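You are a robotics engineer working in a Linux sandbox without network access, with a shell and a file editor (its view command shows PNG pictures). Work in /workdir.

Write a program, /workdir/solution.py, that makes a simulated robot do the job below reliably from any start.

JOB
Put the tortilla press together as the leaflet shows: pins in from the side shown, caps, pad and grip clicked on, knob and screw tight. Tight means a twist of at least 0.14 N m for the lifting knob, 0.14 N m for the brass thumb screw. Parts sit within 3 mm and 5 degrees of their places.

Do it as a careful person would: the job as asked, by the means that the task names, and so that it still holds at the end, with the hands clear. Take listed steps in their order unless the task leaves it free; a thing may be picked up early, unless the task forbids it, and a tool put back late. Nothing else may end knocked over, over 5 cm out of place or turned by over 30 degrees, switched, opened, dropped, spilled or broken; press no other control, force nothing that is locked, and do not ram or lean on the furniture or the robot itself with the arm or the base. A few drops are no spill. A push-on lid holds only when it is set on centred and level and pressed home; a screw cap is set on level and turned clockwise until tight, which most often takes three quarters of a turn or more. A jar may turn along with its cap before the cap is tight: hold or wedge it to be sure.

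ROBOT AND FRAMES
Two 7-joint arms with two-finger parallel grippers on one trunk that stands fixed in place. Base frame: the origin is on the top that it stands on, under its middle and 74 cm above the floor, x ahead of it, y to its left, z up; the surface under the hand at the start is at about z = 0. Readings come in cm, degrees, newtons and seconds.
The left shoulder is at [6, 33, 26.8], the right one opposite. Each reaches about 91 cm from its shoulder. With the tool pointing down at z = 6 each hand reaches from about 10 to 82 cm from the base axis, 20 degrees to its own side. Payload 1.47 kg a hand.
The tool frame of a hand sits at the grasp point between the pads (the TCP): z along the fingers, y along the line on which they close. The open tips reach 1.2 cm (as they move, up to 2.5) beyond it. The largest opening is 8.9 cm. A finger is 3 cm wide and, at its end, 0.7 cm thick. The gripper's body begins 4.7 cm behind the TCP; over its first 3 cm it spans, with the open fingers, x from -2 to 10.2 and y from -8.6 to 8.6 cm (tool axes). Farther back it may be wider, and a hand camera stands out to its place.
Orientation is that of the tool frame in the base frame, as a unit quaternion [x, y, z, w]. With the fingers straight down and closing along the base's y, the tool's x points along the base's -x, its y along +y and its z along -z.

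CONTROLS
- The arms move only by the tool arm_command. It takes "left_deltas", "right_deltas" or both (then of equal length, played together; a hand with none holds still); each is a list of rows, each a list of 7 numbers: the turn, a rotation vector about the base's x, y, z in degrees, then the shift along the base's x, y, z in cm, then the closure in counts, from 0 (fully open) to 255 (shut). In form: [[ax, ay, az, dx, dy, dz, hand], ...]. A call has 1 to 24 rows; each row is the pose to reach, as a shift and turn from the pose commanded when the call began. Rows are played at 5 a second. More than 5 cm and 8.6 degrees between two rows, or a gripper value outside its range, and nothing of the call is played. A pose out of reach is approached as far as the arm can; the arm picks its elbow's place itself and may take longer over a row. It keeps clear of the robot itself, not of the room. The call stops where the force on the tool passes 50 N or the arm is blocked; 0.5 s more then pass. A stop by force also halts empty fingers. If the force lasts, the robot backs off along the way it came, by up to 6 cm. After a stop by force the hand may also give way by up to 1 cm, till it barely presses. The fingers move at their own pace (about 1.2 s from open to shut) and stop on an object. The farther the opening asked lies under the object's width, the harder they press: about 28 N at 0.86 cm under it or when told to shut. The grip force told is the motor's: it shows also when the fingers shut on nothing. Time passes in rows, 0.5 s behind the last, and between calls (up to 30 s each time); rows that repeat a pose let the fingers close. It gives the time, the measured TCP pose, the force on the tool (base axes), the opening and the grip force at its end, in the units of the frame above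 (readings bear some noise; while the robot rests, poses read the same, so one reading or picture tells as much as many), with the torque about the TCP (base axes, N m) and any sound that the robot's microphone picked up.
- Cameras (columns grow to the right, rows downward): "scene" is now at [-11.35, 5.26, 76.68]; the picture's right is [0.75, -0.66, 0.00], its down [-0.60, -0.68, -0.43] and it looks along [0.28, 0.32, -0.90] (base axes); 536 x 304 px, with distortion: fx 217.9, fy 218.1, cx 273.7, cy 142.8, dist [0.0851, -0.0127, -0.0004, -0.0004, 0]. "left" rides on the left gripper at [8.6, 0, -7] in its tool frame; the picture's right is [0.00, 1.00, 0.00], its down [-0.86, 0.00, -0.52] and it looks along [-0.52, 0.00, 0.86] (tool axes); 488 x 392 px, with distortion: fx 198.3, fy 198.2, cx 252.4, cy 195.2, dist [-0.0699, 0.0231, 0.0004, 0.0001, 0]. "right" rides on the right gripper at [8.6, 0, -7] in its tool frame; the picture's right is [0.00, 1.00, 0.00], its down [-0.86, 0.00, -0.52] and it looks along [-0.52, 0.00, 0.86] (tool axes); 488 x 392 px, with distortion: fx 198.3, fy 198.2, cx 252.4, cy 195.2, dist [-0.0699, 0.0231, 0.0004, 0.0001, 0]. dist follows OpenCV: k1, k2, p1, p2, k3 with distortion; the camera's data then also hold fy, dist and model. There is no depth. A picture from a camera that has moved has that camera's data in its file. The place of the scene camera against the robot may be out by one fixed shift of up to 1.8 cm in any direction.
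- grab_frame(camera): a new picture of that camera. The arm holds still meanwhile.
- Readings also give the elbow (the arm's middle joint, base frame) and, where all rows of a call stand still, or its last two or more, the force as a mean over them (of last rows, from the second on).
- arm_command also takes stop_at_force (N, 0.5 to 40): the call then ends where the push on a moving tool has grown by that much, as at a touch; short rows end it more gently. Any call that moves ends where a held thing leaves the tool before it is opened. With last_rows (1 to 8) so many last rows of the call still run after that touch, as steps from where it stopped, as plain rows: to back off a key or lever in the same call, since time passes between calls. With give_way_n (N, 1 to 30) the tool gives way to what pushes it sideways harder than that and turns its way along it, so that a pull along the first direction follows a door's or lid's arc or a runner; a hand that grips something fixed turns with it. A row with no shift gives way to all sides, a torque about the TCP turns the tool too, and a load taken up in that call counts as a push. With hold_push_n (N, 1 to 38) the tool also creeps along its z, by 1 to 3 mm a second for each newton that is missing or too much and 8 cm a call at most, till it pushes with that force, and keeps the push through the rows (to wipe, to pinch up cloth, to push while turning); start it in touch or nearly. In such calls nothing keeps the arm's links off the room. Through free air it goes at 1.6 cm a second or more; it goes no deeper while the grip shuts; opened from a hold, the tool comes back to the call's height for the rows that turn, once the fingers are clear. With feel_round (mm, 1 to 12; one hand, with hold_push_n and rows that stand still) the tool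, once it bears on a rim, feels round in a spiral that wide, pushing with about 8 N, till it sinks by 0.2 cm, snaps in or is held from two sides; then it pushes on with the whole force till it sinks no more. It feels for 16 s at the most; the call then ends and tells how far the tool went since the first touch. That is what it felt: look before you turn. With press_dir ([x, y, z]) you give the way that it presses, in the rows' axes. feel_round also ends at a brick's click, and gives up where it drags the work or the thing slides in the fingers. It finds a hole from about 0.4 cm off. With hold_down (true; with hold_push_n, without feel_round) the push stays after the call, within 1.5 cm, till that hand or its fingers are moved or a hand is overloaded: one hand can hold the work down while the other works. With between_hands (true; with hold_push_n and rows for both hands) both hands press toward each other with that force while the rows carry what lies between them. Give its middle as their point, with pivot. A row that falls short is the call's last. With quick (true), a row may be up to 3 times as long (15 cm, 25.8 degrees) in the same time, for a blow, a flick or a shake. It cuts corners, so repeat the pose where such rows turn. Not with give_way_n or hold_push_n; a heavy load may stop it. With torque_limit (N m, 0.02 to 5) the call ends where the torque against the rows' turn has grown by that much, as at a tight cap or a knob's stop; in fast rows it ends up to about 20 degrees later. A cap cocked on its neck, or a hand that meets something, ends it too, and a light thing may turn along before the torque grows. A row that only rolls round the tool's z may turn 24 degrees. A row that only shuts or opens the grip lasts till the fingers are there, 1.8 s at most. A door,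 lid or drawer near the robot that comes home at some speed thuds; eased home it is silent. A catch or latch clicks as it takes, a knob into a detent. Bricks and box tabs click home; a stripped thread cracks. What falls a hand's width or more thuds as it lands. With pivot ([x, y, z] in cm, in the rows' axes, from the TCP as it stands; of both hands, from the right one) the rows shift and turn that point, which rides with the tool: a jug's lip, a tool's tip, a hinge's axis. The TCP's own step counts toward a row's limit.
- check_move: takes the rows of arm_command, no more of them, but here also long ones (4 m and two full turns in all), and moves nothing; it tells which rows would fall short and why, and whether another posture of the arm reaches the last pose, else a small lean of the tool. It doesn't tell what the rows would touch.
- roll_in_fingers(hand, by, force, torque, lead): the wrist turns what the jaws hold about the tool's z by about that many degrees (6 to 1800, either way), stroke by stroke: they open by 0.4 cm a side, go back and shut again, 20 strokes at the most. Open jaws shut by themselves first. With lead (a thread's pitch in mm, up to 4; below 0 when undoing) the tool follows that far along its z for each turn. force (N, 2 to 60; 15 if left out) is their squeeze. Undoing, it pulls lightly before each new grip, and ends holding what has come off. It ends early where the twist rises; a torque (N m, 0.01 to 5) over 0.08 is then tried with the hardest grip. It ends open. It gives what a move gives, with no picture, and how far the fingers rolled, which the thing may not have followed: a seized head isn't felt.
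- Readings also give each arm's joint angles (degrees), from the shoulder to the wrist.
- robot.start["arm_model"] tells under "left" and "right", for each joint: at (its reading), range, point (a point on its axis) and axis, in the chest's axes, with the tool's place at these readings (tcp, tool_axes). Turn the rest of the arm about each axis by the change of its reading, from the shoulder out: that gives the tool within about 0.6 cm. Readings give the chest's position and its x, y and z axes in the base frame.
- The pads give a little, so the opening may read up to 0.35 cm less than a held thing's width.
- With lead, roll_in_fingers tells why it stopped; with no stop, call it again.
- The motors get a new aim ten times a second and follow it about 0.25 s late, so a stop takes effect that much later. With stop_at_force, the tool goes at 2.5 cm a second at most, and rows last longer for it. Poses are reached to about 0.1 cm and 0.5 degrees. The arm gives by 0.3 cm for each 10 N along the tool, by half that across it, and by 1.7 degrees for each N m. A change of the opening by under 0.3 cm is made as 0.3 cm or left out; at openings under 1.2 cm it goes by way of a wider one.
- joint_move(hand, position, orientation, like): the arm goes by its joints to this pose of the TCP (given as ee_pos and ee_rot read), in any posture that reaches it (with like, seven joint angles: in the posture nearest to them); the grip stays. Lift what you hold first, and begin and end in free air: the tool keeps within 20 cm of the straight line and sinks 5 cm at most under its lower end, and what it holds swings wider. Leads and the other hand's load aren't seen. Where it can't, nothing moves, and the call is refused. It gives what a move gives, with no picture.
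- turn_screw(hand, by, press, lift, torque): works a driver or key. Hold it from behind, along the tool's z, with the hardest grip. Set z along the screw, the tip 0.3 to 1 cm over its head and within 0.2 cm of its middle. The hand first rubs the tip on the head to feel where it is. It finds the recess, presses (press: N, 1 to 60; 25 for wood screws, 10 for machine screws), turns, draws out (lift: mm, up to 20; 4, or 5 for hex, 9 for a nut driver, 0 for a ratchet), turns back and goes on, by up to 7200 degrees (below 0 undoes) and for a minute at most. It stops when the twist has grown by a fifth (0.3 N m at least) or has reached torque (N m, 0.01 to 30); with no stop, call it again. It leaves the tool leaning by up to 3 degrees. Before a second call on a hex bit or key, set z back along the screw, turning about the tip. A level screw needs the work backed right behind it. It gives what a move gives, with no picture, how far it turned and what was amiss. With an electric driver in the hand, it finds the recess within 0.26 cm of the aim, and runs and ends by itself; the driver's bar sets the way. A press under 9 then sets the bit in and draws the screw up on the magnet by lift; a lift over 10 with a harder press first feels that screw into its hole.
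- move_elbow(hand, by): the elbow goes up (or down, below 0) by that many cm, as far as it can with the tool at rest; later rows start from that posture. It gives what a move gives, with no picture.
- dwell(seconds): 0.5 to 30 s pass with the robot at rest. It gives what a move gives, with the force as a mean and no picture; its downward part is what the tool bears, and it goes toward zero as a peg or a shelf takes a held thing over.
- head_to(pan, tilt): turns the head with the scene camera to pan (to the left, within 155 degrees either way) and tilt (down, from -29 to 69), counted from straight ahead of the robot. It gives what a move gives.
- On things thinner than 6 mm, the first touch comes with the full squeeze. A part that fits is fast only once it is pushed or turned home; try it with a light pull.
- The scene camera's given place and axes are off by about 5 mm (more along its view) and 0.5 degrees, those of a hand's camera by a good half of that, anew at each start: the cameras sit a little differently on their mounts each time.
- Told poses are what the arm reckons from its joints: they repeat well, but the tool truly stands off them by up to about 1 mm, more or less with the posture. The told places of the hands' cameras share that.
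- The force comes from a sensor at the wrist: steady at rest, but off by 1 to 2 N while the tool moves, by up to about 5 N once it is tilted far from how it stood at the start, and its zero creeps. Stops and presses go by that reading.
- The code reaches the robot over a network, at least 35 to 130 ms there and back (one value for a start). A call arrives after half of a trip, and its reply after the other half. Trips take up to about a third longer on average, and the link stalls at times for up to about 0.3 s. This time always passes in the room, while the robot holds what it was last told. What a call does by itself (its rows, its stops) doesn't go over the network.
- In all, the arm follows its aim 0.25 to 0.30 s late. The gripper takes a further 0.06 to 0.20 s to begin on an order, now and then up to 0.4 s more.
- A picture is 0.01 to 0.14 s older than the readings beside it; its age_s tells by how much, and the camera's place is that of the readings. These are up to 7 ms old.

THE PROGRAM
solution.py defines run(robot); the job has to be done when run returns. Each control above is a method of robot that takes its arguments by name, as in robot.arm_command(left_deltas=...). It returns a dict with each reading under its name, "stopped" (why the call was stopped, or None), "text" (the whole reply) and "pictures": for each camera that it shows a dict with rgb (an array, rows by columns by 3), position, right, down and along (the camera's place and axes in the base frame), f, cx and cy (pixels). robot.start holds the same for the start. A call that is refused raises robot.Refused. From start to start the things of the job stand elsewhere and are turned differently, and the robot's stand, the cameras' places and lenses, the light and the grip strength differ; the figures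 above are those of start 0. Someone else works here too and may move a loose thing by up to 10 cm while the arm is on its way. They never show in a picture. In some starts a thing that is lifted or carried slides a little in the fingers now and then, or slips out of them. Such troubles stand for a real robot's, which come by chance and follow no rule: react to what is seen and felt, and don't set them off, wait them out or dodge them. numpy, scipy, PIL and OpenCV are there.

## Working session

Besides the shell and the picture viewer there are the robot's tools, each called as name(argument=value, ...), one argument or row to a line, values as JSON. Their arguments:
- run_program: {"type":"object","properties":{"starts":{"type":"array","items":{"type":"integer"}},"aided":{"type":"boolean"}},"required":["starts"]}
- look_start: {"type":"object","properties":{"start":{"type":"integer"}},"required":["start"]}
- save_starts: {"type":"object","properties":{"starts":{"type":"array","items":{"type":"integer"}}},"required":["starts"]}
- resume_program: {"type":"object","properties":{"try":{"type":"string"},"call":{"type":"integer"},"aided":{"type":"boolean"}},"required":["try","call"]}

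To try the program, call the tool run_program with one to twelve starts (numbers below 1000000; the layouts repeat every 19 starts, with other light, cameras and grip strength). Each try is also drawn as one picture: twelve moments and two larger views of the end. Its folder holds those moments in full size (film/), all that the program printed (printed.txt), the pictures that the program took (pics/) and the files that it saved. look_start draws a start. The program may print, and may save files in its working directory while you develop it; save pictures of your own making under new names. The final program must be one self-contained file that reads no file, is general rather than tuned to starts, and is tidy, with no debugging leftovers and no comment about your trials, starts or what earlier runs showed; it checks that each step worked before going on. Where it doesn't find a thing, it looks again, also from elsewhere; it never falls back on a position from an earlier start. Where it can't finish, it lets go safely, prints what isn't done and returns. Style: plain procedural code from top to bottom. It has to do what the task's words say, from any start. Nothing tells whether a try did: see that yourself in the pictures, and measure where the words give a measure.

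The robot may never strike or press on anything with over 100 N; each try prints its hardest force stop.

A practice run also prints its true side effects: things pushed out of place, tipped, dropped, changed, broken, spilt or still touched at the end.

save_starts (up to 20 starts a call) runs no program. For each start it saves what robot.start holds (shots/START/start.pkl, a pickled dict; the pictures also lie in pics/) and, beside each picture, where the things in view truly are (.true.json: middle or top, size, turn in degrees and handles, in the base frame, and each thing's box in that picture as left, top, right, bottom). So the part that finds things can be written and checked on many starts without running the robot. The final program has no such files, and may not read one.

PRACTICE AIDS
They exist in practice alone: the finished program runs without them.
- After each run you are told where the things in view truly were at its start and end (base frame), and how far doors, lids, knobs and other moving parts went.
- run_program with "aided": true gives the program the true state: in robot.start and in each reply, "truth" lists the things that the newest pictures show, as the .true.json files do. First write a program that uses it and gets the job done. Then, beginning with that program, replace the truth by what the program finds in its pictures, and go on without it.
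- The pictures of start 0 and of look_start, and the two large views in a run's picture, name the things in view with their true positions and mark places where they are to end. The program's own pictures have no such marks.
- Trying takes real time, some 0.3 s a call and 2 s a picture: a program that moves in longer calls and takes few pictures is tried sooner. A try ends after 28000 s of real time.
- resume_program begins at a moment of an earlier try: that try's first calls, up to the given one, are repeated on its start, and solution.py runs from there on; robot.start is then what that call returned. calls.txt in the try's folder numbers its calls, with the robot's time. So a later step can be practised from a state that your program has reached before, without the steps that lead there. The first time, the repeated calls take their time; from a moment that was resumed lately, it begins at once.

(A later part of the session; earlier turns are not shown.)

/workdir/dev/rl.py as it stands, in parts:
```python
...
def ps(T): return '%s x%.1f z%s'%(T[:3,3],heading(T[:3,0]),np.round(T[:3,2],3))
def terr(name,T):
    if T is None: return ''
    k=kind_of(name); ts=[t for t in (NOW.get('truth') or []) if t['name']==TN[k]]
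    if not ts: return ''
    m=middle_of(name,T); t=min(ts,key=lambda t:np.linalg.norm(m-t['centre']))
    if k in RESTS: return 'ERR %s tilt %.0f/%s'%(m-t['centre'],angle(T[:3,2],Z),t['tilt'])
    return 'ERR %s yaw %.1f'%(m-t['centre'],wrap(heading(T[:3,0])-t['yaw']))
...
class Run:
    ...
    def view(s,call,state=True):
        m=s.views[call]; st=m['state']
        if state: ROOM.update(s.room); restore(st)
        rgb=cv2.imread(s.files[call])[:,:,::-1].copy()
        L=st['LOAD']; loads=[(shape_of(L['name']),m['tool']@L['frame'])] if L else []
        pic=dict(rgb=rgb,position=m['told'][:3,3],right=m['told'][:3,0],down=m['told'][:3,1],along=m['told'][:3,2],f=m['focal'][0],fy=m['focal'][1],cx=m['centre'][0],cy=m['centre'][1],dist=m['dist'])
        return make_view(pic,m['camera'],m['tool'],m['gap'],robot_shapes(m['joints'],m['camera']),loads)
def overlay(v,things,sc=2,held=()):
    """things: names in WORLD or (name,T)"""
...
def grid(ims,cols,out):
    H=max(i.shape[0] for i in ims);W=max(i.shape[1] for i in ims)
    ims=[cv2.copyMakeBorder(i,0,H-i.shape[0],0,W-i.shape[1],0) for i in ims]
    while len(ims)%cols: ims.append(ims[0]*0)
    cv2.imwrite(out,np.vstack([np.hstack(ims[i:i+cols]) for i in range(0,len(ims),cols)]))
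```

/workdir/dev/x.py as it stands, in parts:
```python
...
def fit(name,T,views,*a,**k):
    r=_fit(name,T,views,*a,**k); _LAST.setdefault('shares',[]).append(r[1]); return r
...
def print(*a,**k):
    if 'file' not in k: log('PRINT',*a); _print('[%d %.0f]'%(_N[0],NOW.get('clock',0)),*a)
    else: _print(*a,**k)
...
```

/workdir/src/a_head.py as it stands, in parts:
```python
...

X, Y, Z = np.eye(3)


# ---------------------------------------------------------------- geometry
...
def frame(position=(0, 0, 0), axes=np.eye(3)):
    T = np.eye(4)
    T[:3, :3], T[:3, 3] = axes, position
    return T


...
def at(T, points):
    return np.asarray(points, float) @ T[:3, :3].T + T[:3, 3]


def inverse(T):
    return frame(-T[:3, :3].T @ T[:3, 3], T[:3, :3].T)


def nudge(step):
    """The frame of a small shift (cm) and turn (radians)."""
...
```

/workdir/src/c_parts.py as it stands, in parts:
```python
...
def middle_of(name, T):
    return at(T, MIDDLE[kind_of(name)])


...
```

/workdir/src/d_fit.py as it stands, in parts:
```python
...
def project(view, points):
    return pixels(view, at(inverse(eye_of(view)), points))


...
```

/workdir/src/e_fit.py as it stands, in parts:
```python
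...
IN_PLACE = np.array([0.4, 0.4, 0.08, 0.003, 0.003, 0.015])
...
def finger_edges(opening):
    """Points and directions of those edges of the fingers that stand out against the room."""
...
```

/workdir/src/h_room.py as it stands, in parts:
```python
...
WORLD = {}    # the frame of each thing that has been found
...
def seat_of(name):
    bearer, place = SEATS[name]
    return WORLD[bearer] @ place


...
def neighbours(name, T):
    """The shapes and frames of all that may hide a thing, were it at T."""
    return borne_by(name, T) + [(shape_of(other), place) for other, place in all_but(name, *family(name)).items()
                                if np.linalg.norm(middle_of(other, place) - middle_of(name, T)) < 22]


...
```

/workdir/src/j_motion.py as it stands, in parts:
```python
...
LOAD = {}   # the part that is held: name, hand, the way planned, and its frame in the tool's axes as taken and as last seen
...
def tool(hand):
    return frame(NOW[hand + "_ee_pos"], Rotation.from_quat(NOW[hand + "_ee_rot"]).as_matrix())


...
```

View /workdir/v/a.png

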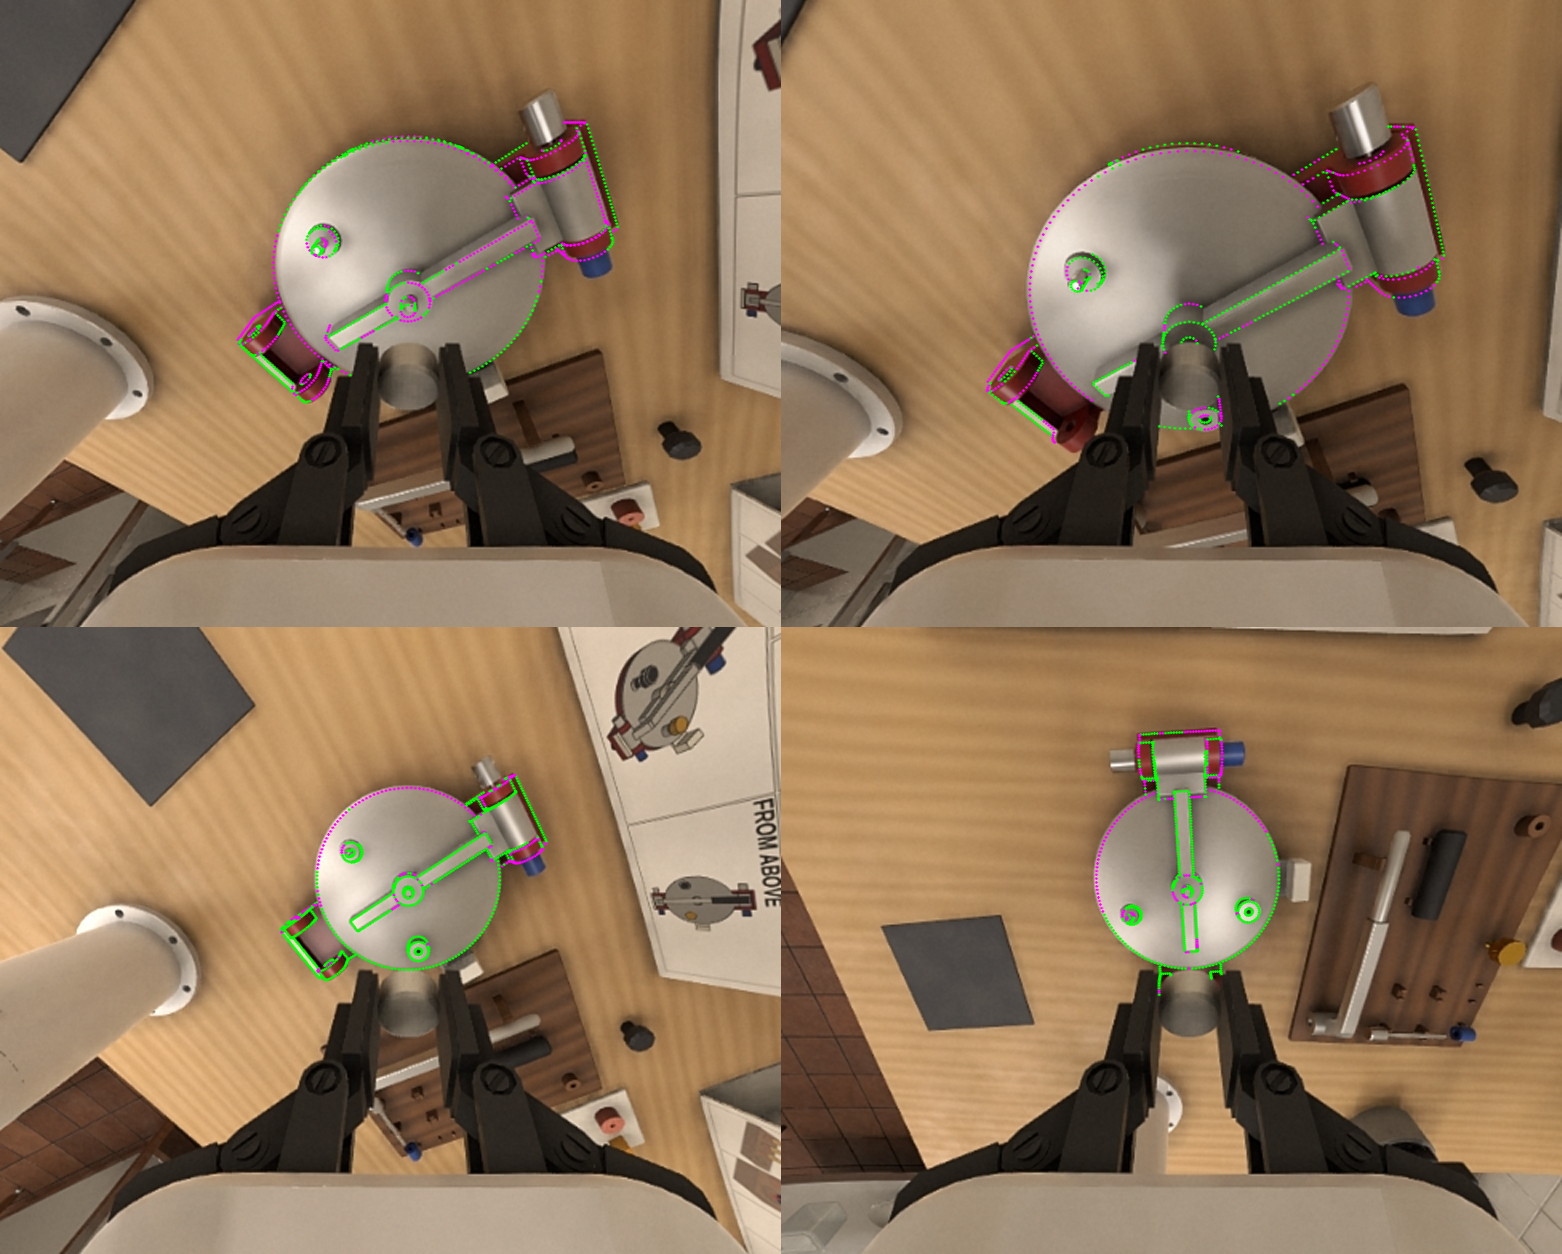

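```bash
cd /workdir; cat > /tmp/d.py <<'E'
exec(open('/workdir/dev/rl.py').read())
R=Run('026_start1'); v1=R.view(189); v2=R.view(191)
seat=seat_of('pad'); T=WORLD['plate']; piv=frame(seat[:3,3],T[:3,:3]); fr=IN_PLACE*[1,1,1,2,2,2]
print(ps(T))
for vs in ([v1],[v2],[v1,v2]):
    for k in range(1,7):
        r=fit('plate',T,vs,fr,piv,neighbours('plate',T),reaches=(8,6,4,3,2,1.5)[:k]); print(len(vs),k,ps(r[0]),round(r[1],2),terr('plate',r[0]))
    r=fit('plate',T,vs,fr,piv,neighbours('plate',T),reaches=(4,3,2,1.5)); print('short',ps(r[0]),round(r[1],2),terr('plate',r[0]))
E
python3 /tmp/d.py
```

```text
[34.21 26.37  2.49] x-86.3 z[-0.    0.01  1.  ]
1 1 [34.23 26.36  2.48] x-86.4 z[0.   0.   0.99] 0.63 ERR [-0.24 -0.03 -0.06] yaw -0.4
1 2 [34.21 26.33  2.49] x-86.5 z[0.01 0.01 0.98] 0.26 ERR [-0.29 -0.06 -0.07] yaw -0.5
1 3 [34.22 26.31  2.48] x-86.5 z[0.   0.01 0.98] 0.23 ERR [-0.33 -0.07 -0.08] yaw -0.5
1 4 [34.21 26.35  2.53] x-86.5 z[-0.    0.01  0.97] 0.26 ERR [-0.38 -0.03 -0.03] yaw -0.5
1 5 [34.2  26.38  2.57] x-86.6 z[-0.    0.    0.96] 0.25 ERR [-0.42 -0.01 -0.  ] yaw -0.6
1 6 [34.21 26.38  2.58] x-86.7 z[-0.    0.    0.96] 0.29 ERR [-0.45 -0.01 -0.01] yaw -0.7
short [34.21 26.4   2.57] x-86.6 z[-0.    0.    0.97] 0.32 ERR [-0.37  0.    0.  ] yaw -0.6
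1 1 [34.19 26.31  2.45] x-86.4 z[0.   0.   0.99] 0.54 ERR [-0.27 -0.09 -0.09] yaw -0.4
1 2 [34.17 26.31  2.52] x-86.4 z[0.01 0.01 0.98] 0.2 ERR [-0.33 -0.07 -0.03] yaw -0.4
1 3 [34.16 26.31  2.55] x-86.5 z[0.01 0.01 0.98] 0.25 ERR [-0.38 -0.07 -0.02] yaw -0.5
1 4 [34.15 26.35  2.58] x-86.4 z[0.   0.01 0.97] 0.27 ERR [-0.43 -0.04  0.01] yaw -0.4
1 5 [34.15 26.35  2.59] x-86.4 z[-0.    0.    0.96] 0.24 ERR [-0.47 -0.04  0.02] yaw -0.4
1 6 [34.13 26.31  2.59] x-86.2 z[-0.    0.    0.96] 0.28 ERR [-0.52 -0.07  0.  ] yaw -0.2
short [34.19 26.38  2.57] x-86.5 z[-0.    0.    0.97] 0.3 ERR [-0.39 -0.01  0.  ] yaw -0.5
2 1 [34.21 26.34  2.48] x-86.4 z[0.   0.   0.99] 0.58 ERR [-0.26 -0.05 -0.06] yaw -0.4
2 2 [34.19 26.34  2.52] x-86.6 z[0.01 0.01 0.98] 0.23 ERR [-0.3  -0.05 -0.04] yaw -0.6
2 3 [34.18 26.32  2.54] x-86.7 z[0.01 0.02 0.98] 0.23 ERR [-0.35 -0.06 -0.03] yaw -0.7
2 4 [34.18 26.36  2.57] x-86.6 z[0.   0.01 0.97] 0.29 ERR [-0.4  -0.02  0.  ] yaw -0.6
2 5 [34.18 26.37  2.59] x-86.6 z[-0.    0.01  0.96] 0.22 ERR [-0.44 -0.01  0.01] yaw -0.6
2 6 [34.18 26.36  2.59] x-86.6 z[-0.    0.    0.96] 0.27 ERR [-0.47 -0.02  0.  ] yaw -0.6
short [34.2  26.4   2.58] x-86.6 z[-0.    0.01  0.97] 0.33 ERR [-0.39  0.    0.02] yaw -0.6
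```

```bash
cd /workdir; python3 - <<'E'
s=open('src/a_head.py').read()
s=s.replace('''def inverse(T):
    return frame(-T[:3, :3].T @ T[:3, 3], T[:3, :3].T)


''','')
s=s.replace("X, Y, Z = np.eye(3)\n","X, Y, Z = np.eye(3)\ninverse = np.linalg.inv\n")
open('src/a_head.py','w').write(s)
E
cut -c1-210 runs/026_start4/log.txt | grep -v "look \|travelled" | sed -n 8,150p
```

```text
  23   36.0     search board mark 2.66 [32.69  4.18 -0.12] x-92.1 z[ 0. -0.  1.]  cpu 2.2
  23   36.0     search liner mark 1.99 [44.92 48.88  0.  ] x90.4 z[-0.  0.  1.] ERR [-0.09 -0.03 -0.  ] yaw 0.4 cpu 3.0
  23   36.0     search plate mark 1.91 [24.32 53.01  0.12] x133.6 z[-0.  0.  1.] ERR [-0.06 -0.11  0.  ] yaw -0.4 cpu 5.5
  23   36.0     search pad mark 2.21 [36.37 -4.23  0.7 ] x-6.9 z[-0. -0.  1.] ERR [-0.03 -0.03 -0.1 ] tilt 0/0 cpu 1.0
  23   36.0     search knob mark 1.42 [12.1   0.69 -0.  ] x-3.2 z[0. 0. 1.] ERR [ 0.   -0.11 -0.05] tilt 0/0 cpu 2.4
  23   36.0     search screw mark 1.90 [51.35 -8.23 -0.  ] x0.0 z[0. 0. 1.] ERR [-0.05 -0.03  0.01] tilt 0/0 cpu 2.3
  23   36.0 == work_on liner
  23   36.0   make_room 
  23   36.0     roomier [38.94 27.53  0.  ] x81.5 z[0. 0. 1.] from [36.94 27.53 -0.02] x73.5 z[0. 0. 1.]
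  26   60.5     loose base mark 1.61 [36.77 27.62 -0.02] x73.7 z[0. 0. 1.] ERR [-0.23  0.03  0.22] yaw -0.3
  28   61.9     loose base mark 1.58 [36.78 27.62  0.  ] x73.7 z[-0.  0.  1.] ERR [-0.23  0.02  0.24] yaw -0.3
  32   67.1     push left 0.05 lim 6 at [27.79 30.26  3.78]
  33   69.1     closed on base gap 5.79 at [27.79 30.28  3.78] x-16.2 z[-0.25  0.07 -0.97]
  34   69.1     . arm_c l [29.06, 28.98, 3.5] F [-10.8  -1.4  -0.1] gap 5.79   t=70.9
  37   74.2     refit base True share 0.94 col 0.82 [37.98 27.44 -0.  ] x80.4 z[ 0. -0.  1.] ERR [-0.22  0.04  0.24] yaw 0.4
  37   74.2 == work_on liner
  37   74.2   fetch liner
  37   74.2     way_to_seat left cost 0.1 start-tool [44.86 58.18  2.98] x0.4 z[ 0. -0. -1.] goal-tool [39.53 36.61  5.2 ] x-9.6 z[-0.  0. -1.]
  39   75.6     . joint l [29.7, 28.96, 17.96] F [-0.1 -0.1  0. ] gap 7.68   t=77.5
  42   82.0     loose liner mark 1.86 [44.87 48.89  0.03] x90.1 z[-0.    0.01  1.  ] ERR [-0.13 -0.01  0.02] yaw 0.1
  44   83.3     loose liner mark 1.83 [44.88 48.89  0.05] x90.0 z[-0.  0.  1.] ERR [-0.13 -0.02  0.05] yaw -0.0
  48   88.5     push left 0.07 lim 6 at [44.92 58.23  2.97]
  52   93.0     closed on liner gap 1.41 at [44.84 58.2   3.04] x0.2 z[ 0.01 -0.01 -1.  ]
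  53   94.4     push left 0.05 lim 10 at [44.84 58.2   4.59]
  53   94.4 == work_on liner
  53   94.4   deliver liner
  56   97.7     load share 0.78 n1 moved [0.01 0.01 0.01] turned [ 0.1 -0.2 -0.1] ERR [-0.19  0.02  0.07] yaw 0.1
  56   97.7     refit base True share 0.86 col 0.66 [38.07 27.42  0.03] x80.7 z[-0. -0.  1.] ERR [-0.13  0.02  0.27] yaw 0.7
  57  100.1     push left 0.07 lim 6 at [39.53 36.55  6.5 ]
  58  100.1     load share 0.81 n1 moved [ 0.06  0.01 -0.  ] turned [ 0.2 -0.2 -0. ] ERR [-0.08  0.03  0.03] yaw 0.6
  58  100.1     refit base True share 0.82 col 0.60 [38.07 27.42  0.03] x80.6 z[-0.  0.  1.] ERR [-0.13  0.02  0.27] yaw 0.6
  62  105.8     push left 0.05 lim 3 at [39.58 36.64  5.27]
  64  108.4     let go
  64  108.4 == work_on liner
  68  111.5   refit base True share 0.87 col 0.42 [38.09 27.42 -0.01] x80.5 z[-0.  0.  1.] ERR [-0.11  0.02  0.23] yaw 0.5
  68  111.5   refit liner True share 0.95 col 0.87 [38.09 27.43  2.25] x80.6 z[-0.  0.  1.] ERR [-0.17 -0.    0.05] yaw -0.4
  68  111.5 == work_on plate
  68  111.5   fetch plate
  68  111.5     way_to_seat left cost 2.2 start-tool [22.46 51.25  3.74] x43.6 z[-0.12 -0.12 -0.98] goal-tool [35.56 27.85  6.16] x-9.5 z[-0.17  0.03 -0.98]
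  71  115.5     loose plate mark 1.86 [24.39 53.02  0.14] x133.8 z[-0.02  0.01  1.  ] ERR [-0.01 -0.1   0.01] yaw -0.2
  73  116.9     loose plate mark 1.82 [24.38 53.02  0.15] x133.7 z[-0.01  0.01  1.  ] ERR [-0.02 -0.1   0.03] yaw -0.3
  76  121.1     push left 0.05 lim 6 at [22.53 51.29  3.77]
  80  125.5     closed on plate gap 1.20 at [22.47 51.34  3.76] x43.5 z[-0.11 -0.13 -0.98]
  81  125.5     . arm_c l [22.46, 51.38, 5.22] F [-0.2  0.2 -4.9] gap 1.2   t=127.0
  81  127.0     push left 0.06 lim 10 at [22.46 51.38  5.22]
  81  127.0 == work_on plate
  81  127.0   deliver plate
  82  127.0     . arm_c l [22.42, 51.32, 10.03] F [-0.2  0.  -4.8] gap 1.2   t=128.2
  83  128.2     . arm_c l [35.59, 27.86, 12.35] F [-0.2  0.  -4.7] gap 1.2   t=130.7
  84  130.7     load share 0.78 n1 moved [-0.09  0.02 -0.06] turned [-0.  -0.6 -0. ] ERR [-0.16 -0.02  0.09] yaw 0.4
  84  130.7     refit base True share 0.79 col 0.92 [38.03 27.42  0.01] x80.4 z[-0.  0.  1.] ERR [-0.18  0.02  0.25] yaw 0.4
  85  130.7     . arm_c l [35.6, 27.83, 8.81] F [-0.2  0.  -4.5] gap 1.2   t=133.2
  85  133.2     push left 0.04 lim 6 at [35.6  27.83  8.81]
  86  133.2     load share 0.82 n1 moved [-0.1   0.   -0.02] turned [-0.  -0.4 -0. ] ERR [-0.15 -0.03  0.02] yaw 0.3
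  86  133.2     refit base True share 0.83 col 0.91 [38.04 27.4  -0.01] x80.5 z[-0.  0.  1.] ERR [-0.17  0.    0.23] yaw 0.5
  87  133.2     . arm_c l [35.61, 27.86, 7.45] F [-0.1 -0.1 -4.8] gap 1.2   t=136.3
  87  136.3     push left 0.06 lim 3 at [35.61 27.86  7.45]
  88  138.7     push left 0.09 lim 5 at [35.69 27.8   6.07]
  90  141.3     let go
  90  141.3 == work_on plate
  95  153.2   refit base True share 0.85 col 0.86 [38.38 27.27 -0.09] x80.4 z[0. 0. 1.] ERR [ 0.18 -0.13  0.15] yaw 0.4
  95  153.2   refit plate True share 0.87 col 0.92 [38.46 27.21  2.47] x80.3 z[-0.  0.  1.] ERR [ 0.18 -0.14 -0.05] yaw 0.3
  95  153.2 == work_on back pin
  95  153.2   fetch back pin
  95  153.2     way_to_seat right cost 1.6 start-tool [26.38  7.16  3.58] x-92.1 z[ 0.  0. -1.] goal-tool [28.12 24.13  5.12] x80.4 z[-0. -0. -1.]
 100  165.1     refit board True share 0.89 col 0.49 [32.86  4.23 -0.12] x-92.0 z[0.01 0.   1.  ] ERR [ 0.18 -0.07 -0.12] yaw -0.0
 100  165.1     loose back pin mark 1.52 [26.24 -1.82  2.02] x5.4 z[ 0.03  1.   -0.  ] ERR [ 0.15  0.02 -0.08] tilt 90/90
 102  166.4     loose back pin mark 1.34 [26.18 -1.86  2.01] x7.2 z[ 0.03  1.   -0.  ] ERR [ 0.13 -0.01 -0.09] tilt 90/90
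 104  169.4     push left 0.11 lim 6 at [26.57  7.24  3.65]
 108  174.0     closed on back pin gap 1.52 at [26.39  7.3   3.61] x-92.1 z[ 0.  0. -1.]
 109  175.4     push left 0.06 lim 10 at [26.4   7.26  5.16]
 109  175.4 == work_on back pin
 109  175.4   deliver back pin
 113  182.9     load share 0.80 n1 moved [-0.   -0.02 -0.31] turned [-0.   3.1 -0.1] ERR [ 0.02 -0.05  0.23] tilt 93/90
 113  182.9     refit base True share 0.81 col 0.68 [38.23 27.29  0.08] x80.6 z[-0.  0.  1.] ERR [ 0.03 -0.11  0.32] yaw 0.6
 114  185.4     push left 0.11 lim 6 at [26.83 16.54  5.24]
 115  185.4     load share 0.72 n15 moved [-0.32  0.    1.38] turned [  0.  -21.2  -0.1] ERR [-0.   -0.49 -1.38] tilt 66/93
 115  185.4     refit base True share 0.72 col 0.45 [38.2  27.33  0.13] x80.8 z[-0. -0.  1.] ERR [ 0.   -0.07  0.37] yaw 0.8
 115  185.4 PRINT back pin: the back pin or its seat has shifted
 115  185.4 == work_on back pin
 115  185.4   deliver back pin
 119  189.8     load share 0.93 n1 moved [-0.1  -0.03 -0.24] turned [ 0.   4.3 -0.1] ERR [-0.06 -0.2   0.07] tilt 115/69
 119  189.8     refit base True share 0.66 col 0.52 [38.24 27.5  -0.03] x80.7 z[ 0. -0.  1.] ERR [0.04 0.1  0.21] yaw 0.7
 119  189.8 PRINT back pin: the back pin or its seat has shifted
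 119  189.8 == work_on back pin
 119  189.8   deliver back pin
 122  192.7     load share 0.89 n1 moved [-0.11 -0.03 -0.15] turned [-0.   2.7 -0.1] ERR [-0.05 -0.23  0.03] tilt 88/94
 122  192.7     refit base True share 0.71 col 0.81 [38.23 27.28  0.06] x80.5 z[-0.  0.  1.] ERR [ 0.03 -0.12  0.3 ] yaw 0.5
 123  195.2     push left 0.03 lim 6 at [26.72 16.67  5.34]
 124  195.2     load share 0.63 n1 moved [-0.12  0.01 -0.04] turned [ 0.   0.6 -0. ] ERR [ 0.04 -0.18 -0.05] tilt 88/93
 124  195.2     refit base True share 0.66 col 0.48 [38.23 27.29 -0.02] x80.7 z[-0.  0.  1.] ERR [ 0.03 -0.11  0.22] yaw 0.7
 127  200.2     push left 0.05 lim 6 at [26.99 18.01  5.18]
 128  204.2     push left 0.07 lim 8 at [28.01 24.24  5.15]
 130  206.8     let go
 130  206.8 == work_on back pin
 132  208.5   . joint r [27.96, 24.22, 18.05] F [-0.4  0.  -0.5] gap 2.72   t=210.1
 135  212.3   refit base True share 0.71 col 0.64 [38.22 27.21  0.12] x80.3 z[ 0. -0.  1.] ERR [ 0.02 -0.19  0.35] yaw 0.3
 135  212.3   refit back pin True share 0.67 col 0.24 [29.49 32.96  3.74] x-78.1 z[-0.16 -0.95 -0.  ] ERR [ 0.04 -0.17  0.14] tilt 90/90
 135  212.3   out_of_seat back pin -0.08
 135  212.3 == work_on back cap
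 135  212.3   fetch back cap
 135  212.3     way_to_seat left cost 3.4 start-tool [26.07 -6.27  3.64] x88.0 z[-0. -0. -1.] goal-tool [30.13 34.5   5.77] x-99.7 z[-0.17  0.03 -0.98]
 139  219.6     . joint l [14.06, 72.01, 35.95] F [-0.2  0.   0.2] gap 2.37   t=221.3
 143  230.2     refit board True share 0.88 col 0.59 [32.85  4.28 -0.06] x-92.3 z[ 0. -0.  1.] ERR [ 0.16 -0.03 -0.06] yaw -0.3
 143  230.2     loose back cap mark 1.94 [26.14 -3.5   1.53] x-43.6 z[-0.04 -1.   -0.  ] ERR [ 0.1   0.01 -0.07] tilt 90/90
 145  231.6     loose back cap mark 1.98 [26.14 -3.51  1.53] x-43.1 z[-0.04 -1.   -0.  ] ERR [ 0.11  0.   -0.07] tilt 90/90
 149  236.5     push left 0.09 lim 6 at [26.03 -6.38  3.61]
 153  241.4     closed on back cap gap 1.57 at [26.03 -6.24  3.61] x87.8 z[ 0.  0. -1.]
 154  242.8     push left 0.02 lim 10 at [26.01 -6.23  5.11]
 154  242.8 == work_on back cap
 154  242.8   deliver back cap
 158  251.2     load share 0.52 n15 moved [-0.66  0.01  1.19] turned [ -0.  -30.8   0. ] ERR [-0.06  0.64 -1.24] tilt 60/90
 158  251.2     refit base False share 0.32 col 0.22 [38.22 27.21  0.12] x80.3 z[ 0. -0.  1.] ERR [ 0.02 -0.19  0.35] yaw 0.3
 158  251.2     LOSE base has been moved marks 0
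 158  251.2 PRINT back cap: the base has been moved
 158  251.2 == work_on back cap
 158  251.2   find base
 165  263.0     search base mark 0.94 [37.52 27.46  0.01] x80.4 z[-0.  0.  1.] ERR [-0.69  0.06  0.25] yaw 0.4 cpu 2.7
 165  263.0 PRINT back cap: the base can't be found
 165  263.0 == work_on back cap
 165  263.0   find base
 171  275.3     search base mark 0.92 [37.5  27.45  0.01] x80.5 z[-0.  0.  1.] ERR [-0.7   0.05  0.25] yaw 0.5 cpu 2.8
 171  275.3 PRINT back cap: the base can't be found
 171  275.3 == work_on back cap
 171  275.3   set_down 
 174  282.9     load share 0.86 n1 moved [-0.2   0.02  0.14] turned [-0.   2.2  0. ] ERR [ 0.    0.03 -0.28] tilt 123/120
 176  287.2     push left 0.07 lim 4 at [41.37 51.51  3.12]
 178  290.3     let go
 178  290.3     LOSE back cap has been set down marks 0
 178  290.3 PRINT back cap: the back cap has been set down
 178  290.3 == work_on back cap
 178  290.3   find base
 185  300.8     search base mark 0.93 [37.5  27.42  0.  ] x80.5 z[-0.  0.  1.] ERR [-0.71  0.03  0.24] yaw 0.5 cpu 2.6
 194  315.4     . joint r [24.0, -5.08, 34.01] F [-0.3  0.2  0.7] gap 4.99   t=316.9
 200  325.7     . joint l [14.06, 72.03, 35.82] F [-0.4 -0.1  0.2] gap 2.91   t=327.3
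 209  338.2     search base mark 1.60 [38.18 27.31 -0.03] x80.7 z[ 0. -0.  1.] ERR [-0.01 -0.09  0.21] yaw 0.7 cpu 2.6
 209  338.2     search back cap mark 1.79 [42.08 51.04  0.77] x7.2 z[ 0.87 -0.5   0.  ] ERR [ 0.05 -0.   -0.03] tilt 90/90
 209  338.2 == work_on back cap
 209  338.2   fetch back cap
 209  338.2     way_to_seat left cost 1.5 start-tool [44.49 49.66  2.87] x150.2 z[ 0. -0. -1.] goal-tool [30.02 34.56  5.65] x-99.3 z[-0.17  0.03 -0.98]
 211  342.7     . joint l [35.05, 34.99, 33.97] F [-0.5 -0.1  0.4] gap 1.95   t=344.4
 214  349.7     loose back cap mark 1.96 [43.   50.76 -0.02] x-0.0 z[-0.  0.  1.] ERR [0.2  0.16 0.07] tilt 0/90
 214  349.7 PRINT back cap: the back cap lies otherwise than it seemed
```

```bash
cd /workdir; cat >> dev/rl.py <<'E'
def crop(im,v,point,half,sc):
    u=project(v,[point])[0]*sc; x,y=int(u[0]),int(u[1]); h=int(half*sc)
    im=cv2.copyMakeBorder(im,h,h,h,h,0); x=min(max(x,0),im.shape[1]-2*h); y=min(max(y,0),im.shape[0]-2*h)
    return im[y:y+2*h,x:x+2*h]
E
cat > /tmp/d.py <<'E'
exec(open('/workdir/dev/rl.py').read())
R=Run('026_start4'); ims=[]
for c in (113,115,158):
    v=R.view(c); n=LOAD['name']; T=tool(LOAD['hand'])@LOAD['taken']
    ims.append(crop(overlay(v,[(n,T)],4),v,middle_of(n,T),60,4))
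for c in (214,216,218):
    v=R.view(c); n='back cap'; T=WORLD[n]
    ims.append(crop(overlay(v,[(n,T)],8),v,middle_of(n,T),30,8))
grid(ims,3,'/workdir/v/a.png')
E
python3 /tmp/d.py;  cut -c1-210 runs/026_start4/log.txt | grep -v "look \|travelled" | sed -n 151,215p
```

```text
 214  349.7 == work_on back cap
 214  349.7   fetch back cap
 214  349.7     way_to_seat None
 214  349.7     way_by_table left cost 17.3 start-tool [43.9  51.29  3.35] x30.0 z[-0.43 -0.25 -0.87] goal-tool [38.5  50.63  3.27] x90.0 z[ 0.    0.5  -0.87] cpu 7.3
 216  361.6     loose back cap mark 1.83 [43.45 49.96  0.77] x137.3 z[-0.85  0.52  0.  ] ERR [-0.11 -0.17 -0.03] tilt 90/90
 216  361.6 PRINT back cap: the back cap lies otherwise than it seemed
 216  361.6 == work_on back cap
 216  361.6   fetch back cap
 216  361.6     way_to_seat left cost 1.3 start-tool [41.08 51.42  2.87] x-31.6 z[-0.  0. -1.] goal-tool [30.02 34.56  5.65] x-99.3 z[-0.17  0.03 -0.98]
 218  364.8     loose back cap mark 1.95 [42.79 50.61 -0.02] x-0.0 z[-0. -0.  1.] ERR [-0.01  0.01  0.07] tilt 0/90
 218  364.8 PRINT back cap: the back cap lies otherwise than it seemed
 218  364.8 == work_on back cap
 218  364.8   fetch back cap
 218  364.8     way_to_seat None
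 218  364.8     way_by_table left cost 17.3 start-tool [43.7  51.13  3.35] x30.0 z[-0.43 -0.25 -0.87] goal-tool [38.5  50.63  3.27] x90.0 z[ 0.    0.5  -0.87] cpu 8.6
 220  376.5     loose back cap mark 1.85 [43.46 49.99  0.76] x146.4 z[-0.86  0.51  0.  ] ERR [-0.11 -0.15 -0.04] tilt 90/90
 220  376.5 PRINT back cap: the back cap lies otherwise than it seemed
 220  376.5 == work_on back cap
 220  376.5   fetch back cap
 220  376.5     way_to_seat left cost 1.3 start-tool [41.07 51.41  2.86] x-30.7 z[-0.  0. -1.] goal-tool [30.02 34.56  5.65] x-99.3 z[-0.17  0.03 -0.98]
 222  379.6     loose back cap mark 1.93 [43.51 50.22  0.76] x141.4 z[-0.88  0.48  0.  ] ERR [-0.07  0.05 -0.04] tilt 90/90
 224  381.0     loose back cap mark 1.89 [43.47 50.23  0.74] x-29.9 z[-0.87  0.5  -0.  ] ERR [-0.1   0.07 -0.06] tilt 90/90
 228  386.4     push left 0.05 lim 6 at [41.01 51.62  2.86]
 229  387.8     closed on back cap gap 1.57 at [41.   51.61  2.86] x-29.8 z[ 0.    0.01 -1.  ]
 230  389.2     push left 0.02 lim 10 at [41.02 51.61  4.36]
 230  389.2 == work_on back cap
 230  389.2   deliver back cap
 233  393.3     load share 0.80 n1 moved [-0.05  0.07  0.1 ] turned [-0.  -0.4  0.2] ERR [-0.05  0.23 -0.19] tilt 90/90
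 233  393.3     refit base True share 0.80 col 0.80 [38.1  27.73  0.03] x81.0 z[-0.  0.  1.] ERR [-0.1   0.33  0.27] yaw 1.0
 234  395.6     push left 0.03 lim 6 at [30.25 36.66  5.79]
 235  395.6     load share 0.79 n1 moved [-0.04  0.06  0.08] turned [-0.   0.3  0.2] ERR [-0.08  0.24 -0.06] tilt 91/90
 235  395.6     refit base True share 0.82 col 0.79 [38.08 27.7   0.01] x80.7 z[-0.  0.  1.] ERR [-0.12  0.3   0.25] yaw 0.7
 237  399.8     push left 0.06 lim 6 at [29.99 34.99  5.75]
 239  402.4     let go
 239  402.4 == work_on back cap
 246  417.8   refit base True share 0.80 col 0.70 [38.16 27.4  -0.02] x80.4 z[-0. -0.  1.] ERR [-0.04  0.    0.22] yaw 0.4
 246  417.8   refit back pin True share 0.93 col 0.27 [29.33 32.74  3.57] x-100.3 z[-0.16 -0.99 -0.01] ERR [-0.01  0.05 -0.05] tilt 90/89
 246  417.8   out_of_seat back pin 0.51
 246  417.8   refit back cap True share 0.48 col 0.00 [29.21 31.91  3.56] x-100.0 z[0.17 0.99 0.  ] ERR [-3.14 -3.61  2.77] tilt 90/90
 246  417.8   out_of_seat back cap -0.10
 248  419.4   . arm_c r [28.89, 29.95, 4.94] F [-0.9 -1.5  5.6] gap 8.88   t=423.0
 248  423.0   push left 0.40 lim 6 at [28.89 29.95  4.94]
 249  423.0   . arm_c r [28.9, 29.92, 4.77] F [-3.7 -9.1 37. ] gap 8.93   t=425.2
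 250  425.2   . arm_c r [28.88, 29.9, 5.51] F [ -4.1 -11.1  36.6] gap 7.28   t=427.8
 252  431.9 PRINT back cap: the back cap has not clicked
 252  431.9 == work_on back cap
 256  435.1   refit base True share 0.84 col 0.67 [38.14 27.69 -0.06] x80.6 z[-0. -0.  1.] ERR [-0.06  0.19  0.18] yaw 0.6
 256  435.1   refit back pin True share 0.88 col 0.29 [29.19 32.2   3.52] x-106.7 z[-0.17 -0.99 -0.  ] ERR [ 0.02  0.02 -0.09] tilt 90/89
 256  435.1   out_of_seat back pin 1.30
 256  435.1   refit back cap True share 0.49 col 0.00 [29.14 32.2   3.54] x-104.8 z[0.17 0.99 0.  ] ERR [-3.21 -3.32  2.75] tilt 90/90
 256  435.1   out_of_seat back cap -0.06
 256  435.1 PRINT back cap: the back pin has slid back
 256  435.1 == work_on back pin
 259  440.2   refit base True share 0.84 col 0.64 [38.22 27.38 -0.02] x79.7 z[-0.  0.  1.] ERR [ 0.02 -0.12  0.22] yaw -0.3
 259  440.2   refit back pin True share 0.97 col 0.19 [29.32 32.08  3.58] x-105.5 z[-0.18 -0.98 -0.01] ERR [ 0.09 -0.09 -0.05] tilt 90/89
 259  440.2   out_of_seat back pin 1.26
 262  444.4   push left 0.03 lim 6 at [27.7  23.14  5.15]
 266  448.9   closed on back pin gap 1.52 at [27.66 23.12  5.14] x80.0 z[ 0.  0. -1.]
 267  448.9   . arm_c r [27.98, 24.55, 5.2] F [-1.6 -3.7  2.4] gap 1.52   t=451.3
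 267  451.3   push left 0.12 lim 6 at [27.98 24.55  5.2 ]
 269  454.4   let go
 269  454.4 == work_on back cap
 273  461.1   refit base True share 0.85 col 0.67 [38.13 27.67 -0.05] x80.5 z[-0. -0.  1.] ERR [-0.07  0.17  0.19] yaw 0.5
 273  461.1   refit back pin True share 0.84 col 0.28 [29.4  33.68  3.55] x-103.5 z[-0.16 -0.99 -0.  ] ERR [-0.04  0.09  0.04] tilt 90/90
 273  461.1   out_of_seat back pin -0.19
```

View /workdir/v/a.png

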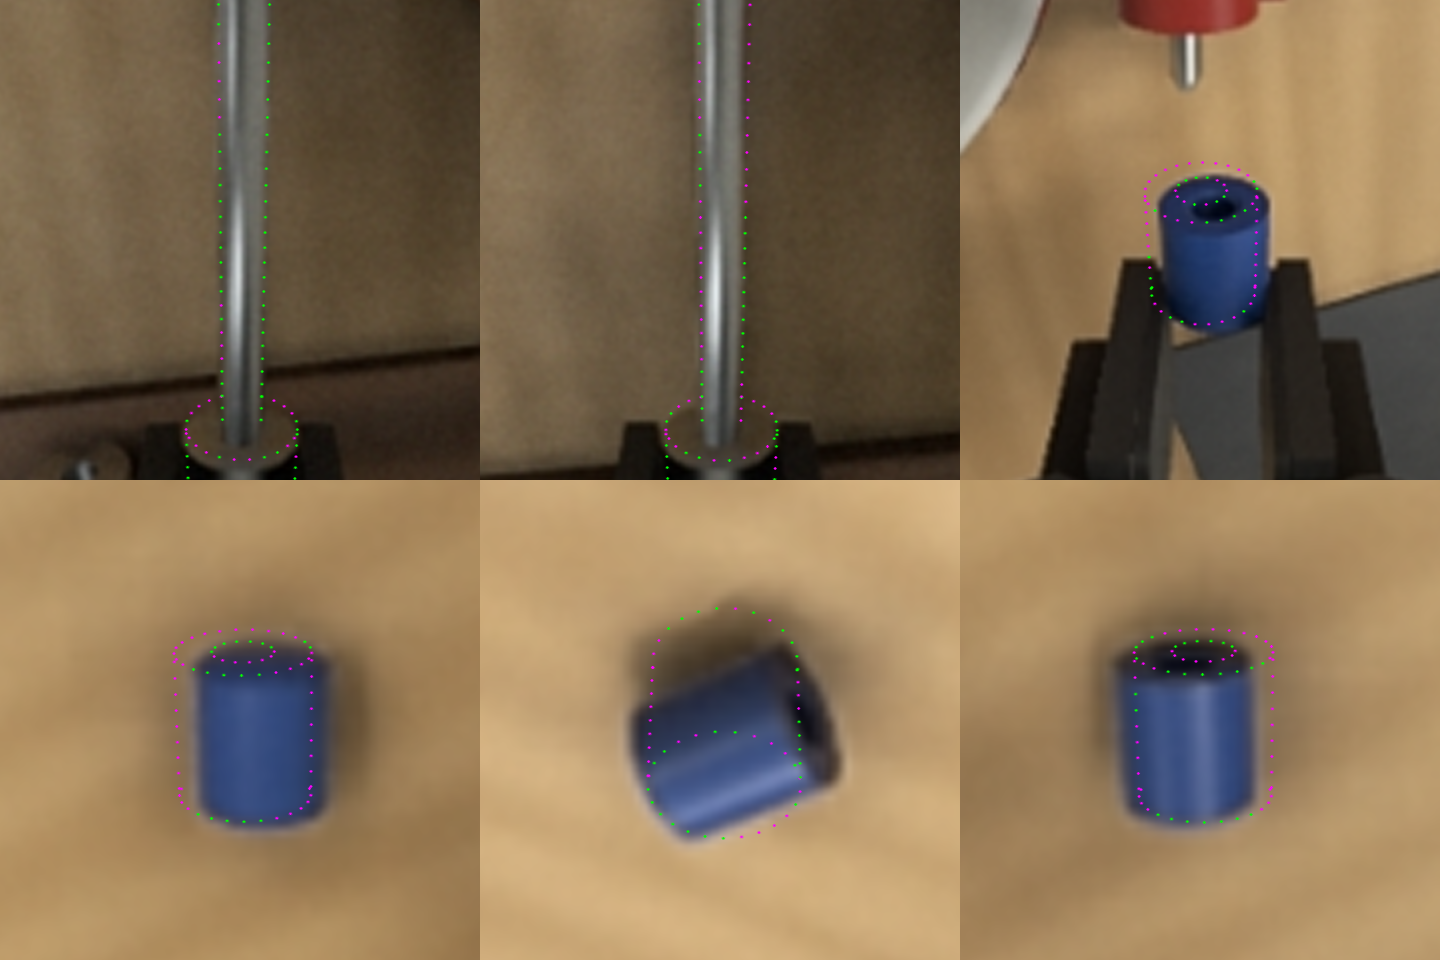

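```bash
cd /workdir; grep mount runs/026_start*/log.txt; cat > /tmp/d.py <<'E'
exec(open('/workdir/dev/rl.py').read())
def fo(v,sc=4):
    im=cv2.resize(v['rgb'][:,:,::-1],None,fx=sc,fy=sc,interpolation=cv2.INTER_CUBIC)
    im=(255*(im/255)**0.6).astype(np.uint8)
    for u in project(v,at(v['hand'][1],finger_edges(v['gap'])['points'])): cv2.circle(im,tuple(int(round(x*16)) for x in (u+.5)*sc-.5),14,(0,255,0),-1,cv2.LINE_AA,4)
    return im
R=Run('026_start4'); ims=[]
cs=sorted(R.views)
for c in cs[3:6]+[158,235,113]:
    v=R.view(c,False); R.view(235 if c!=113 else c); im=fo(v); ims.append(im[170*4:340*4,150*4:350*4] if c>100 or c==cs[5] else cv2.resize(im[170*4:340*4,100*4:400*4],(800,453)))
grid(ims,3,'/workdir/v/a.png')
E
python3 /tmp/d.py
```

```text
runs/026_start1/log.txt:  12   19.7     mount [-0.18  0.09  0.02] share 0.80
runs/026_start1/log.txt:  23   36.5     mount [-0.14  0.17  0.3 ] share 0.81
runs/026_start4/log.txt:  12   19.7     mount [-0.1   0.36 -0.21] share 0.76
runs/026_start4/log.txt:  23   36.0     mount [ 0.32 -0.03 -0.27] share 0.88
runs/026_start9/log.txt:  16   28.8     mount [0.03 0.31 0.45] share 0.83
runs/026_start9/log.txt:  29   47.8     mount [ 0.4  -0.19  0.6 ] share 0.80
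```

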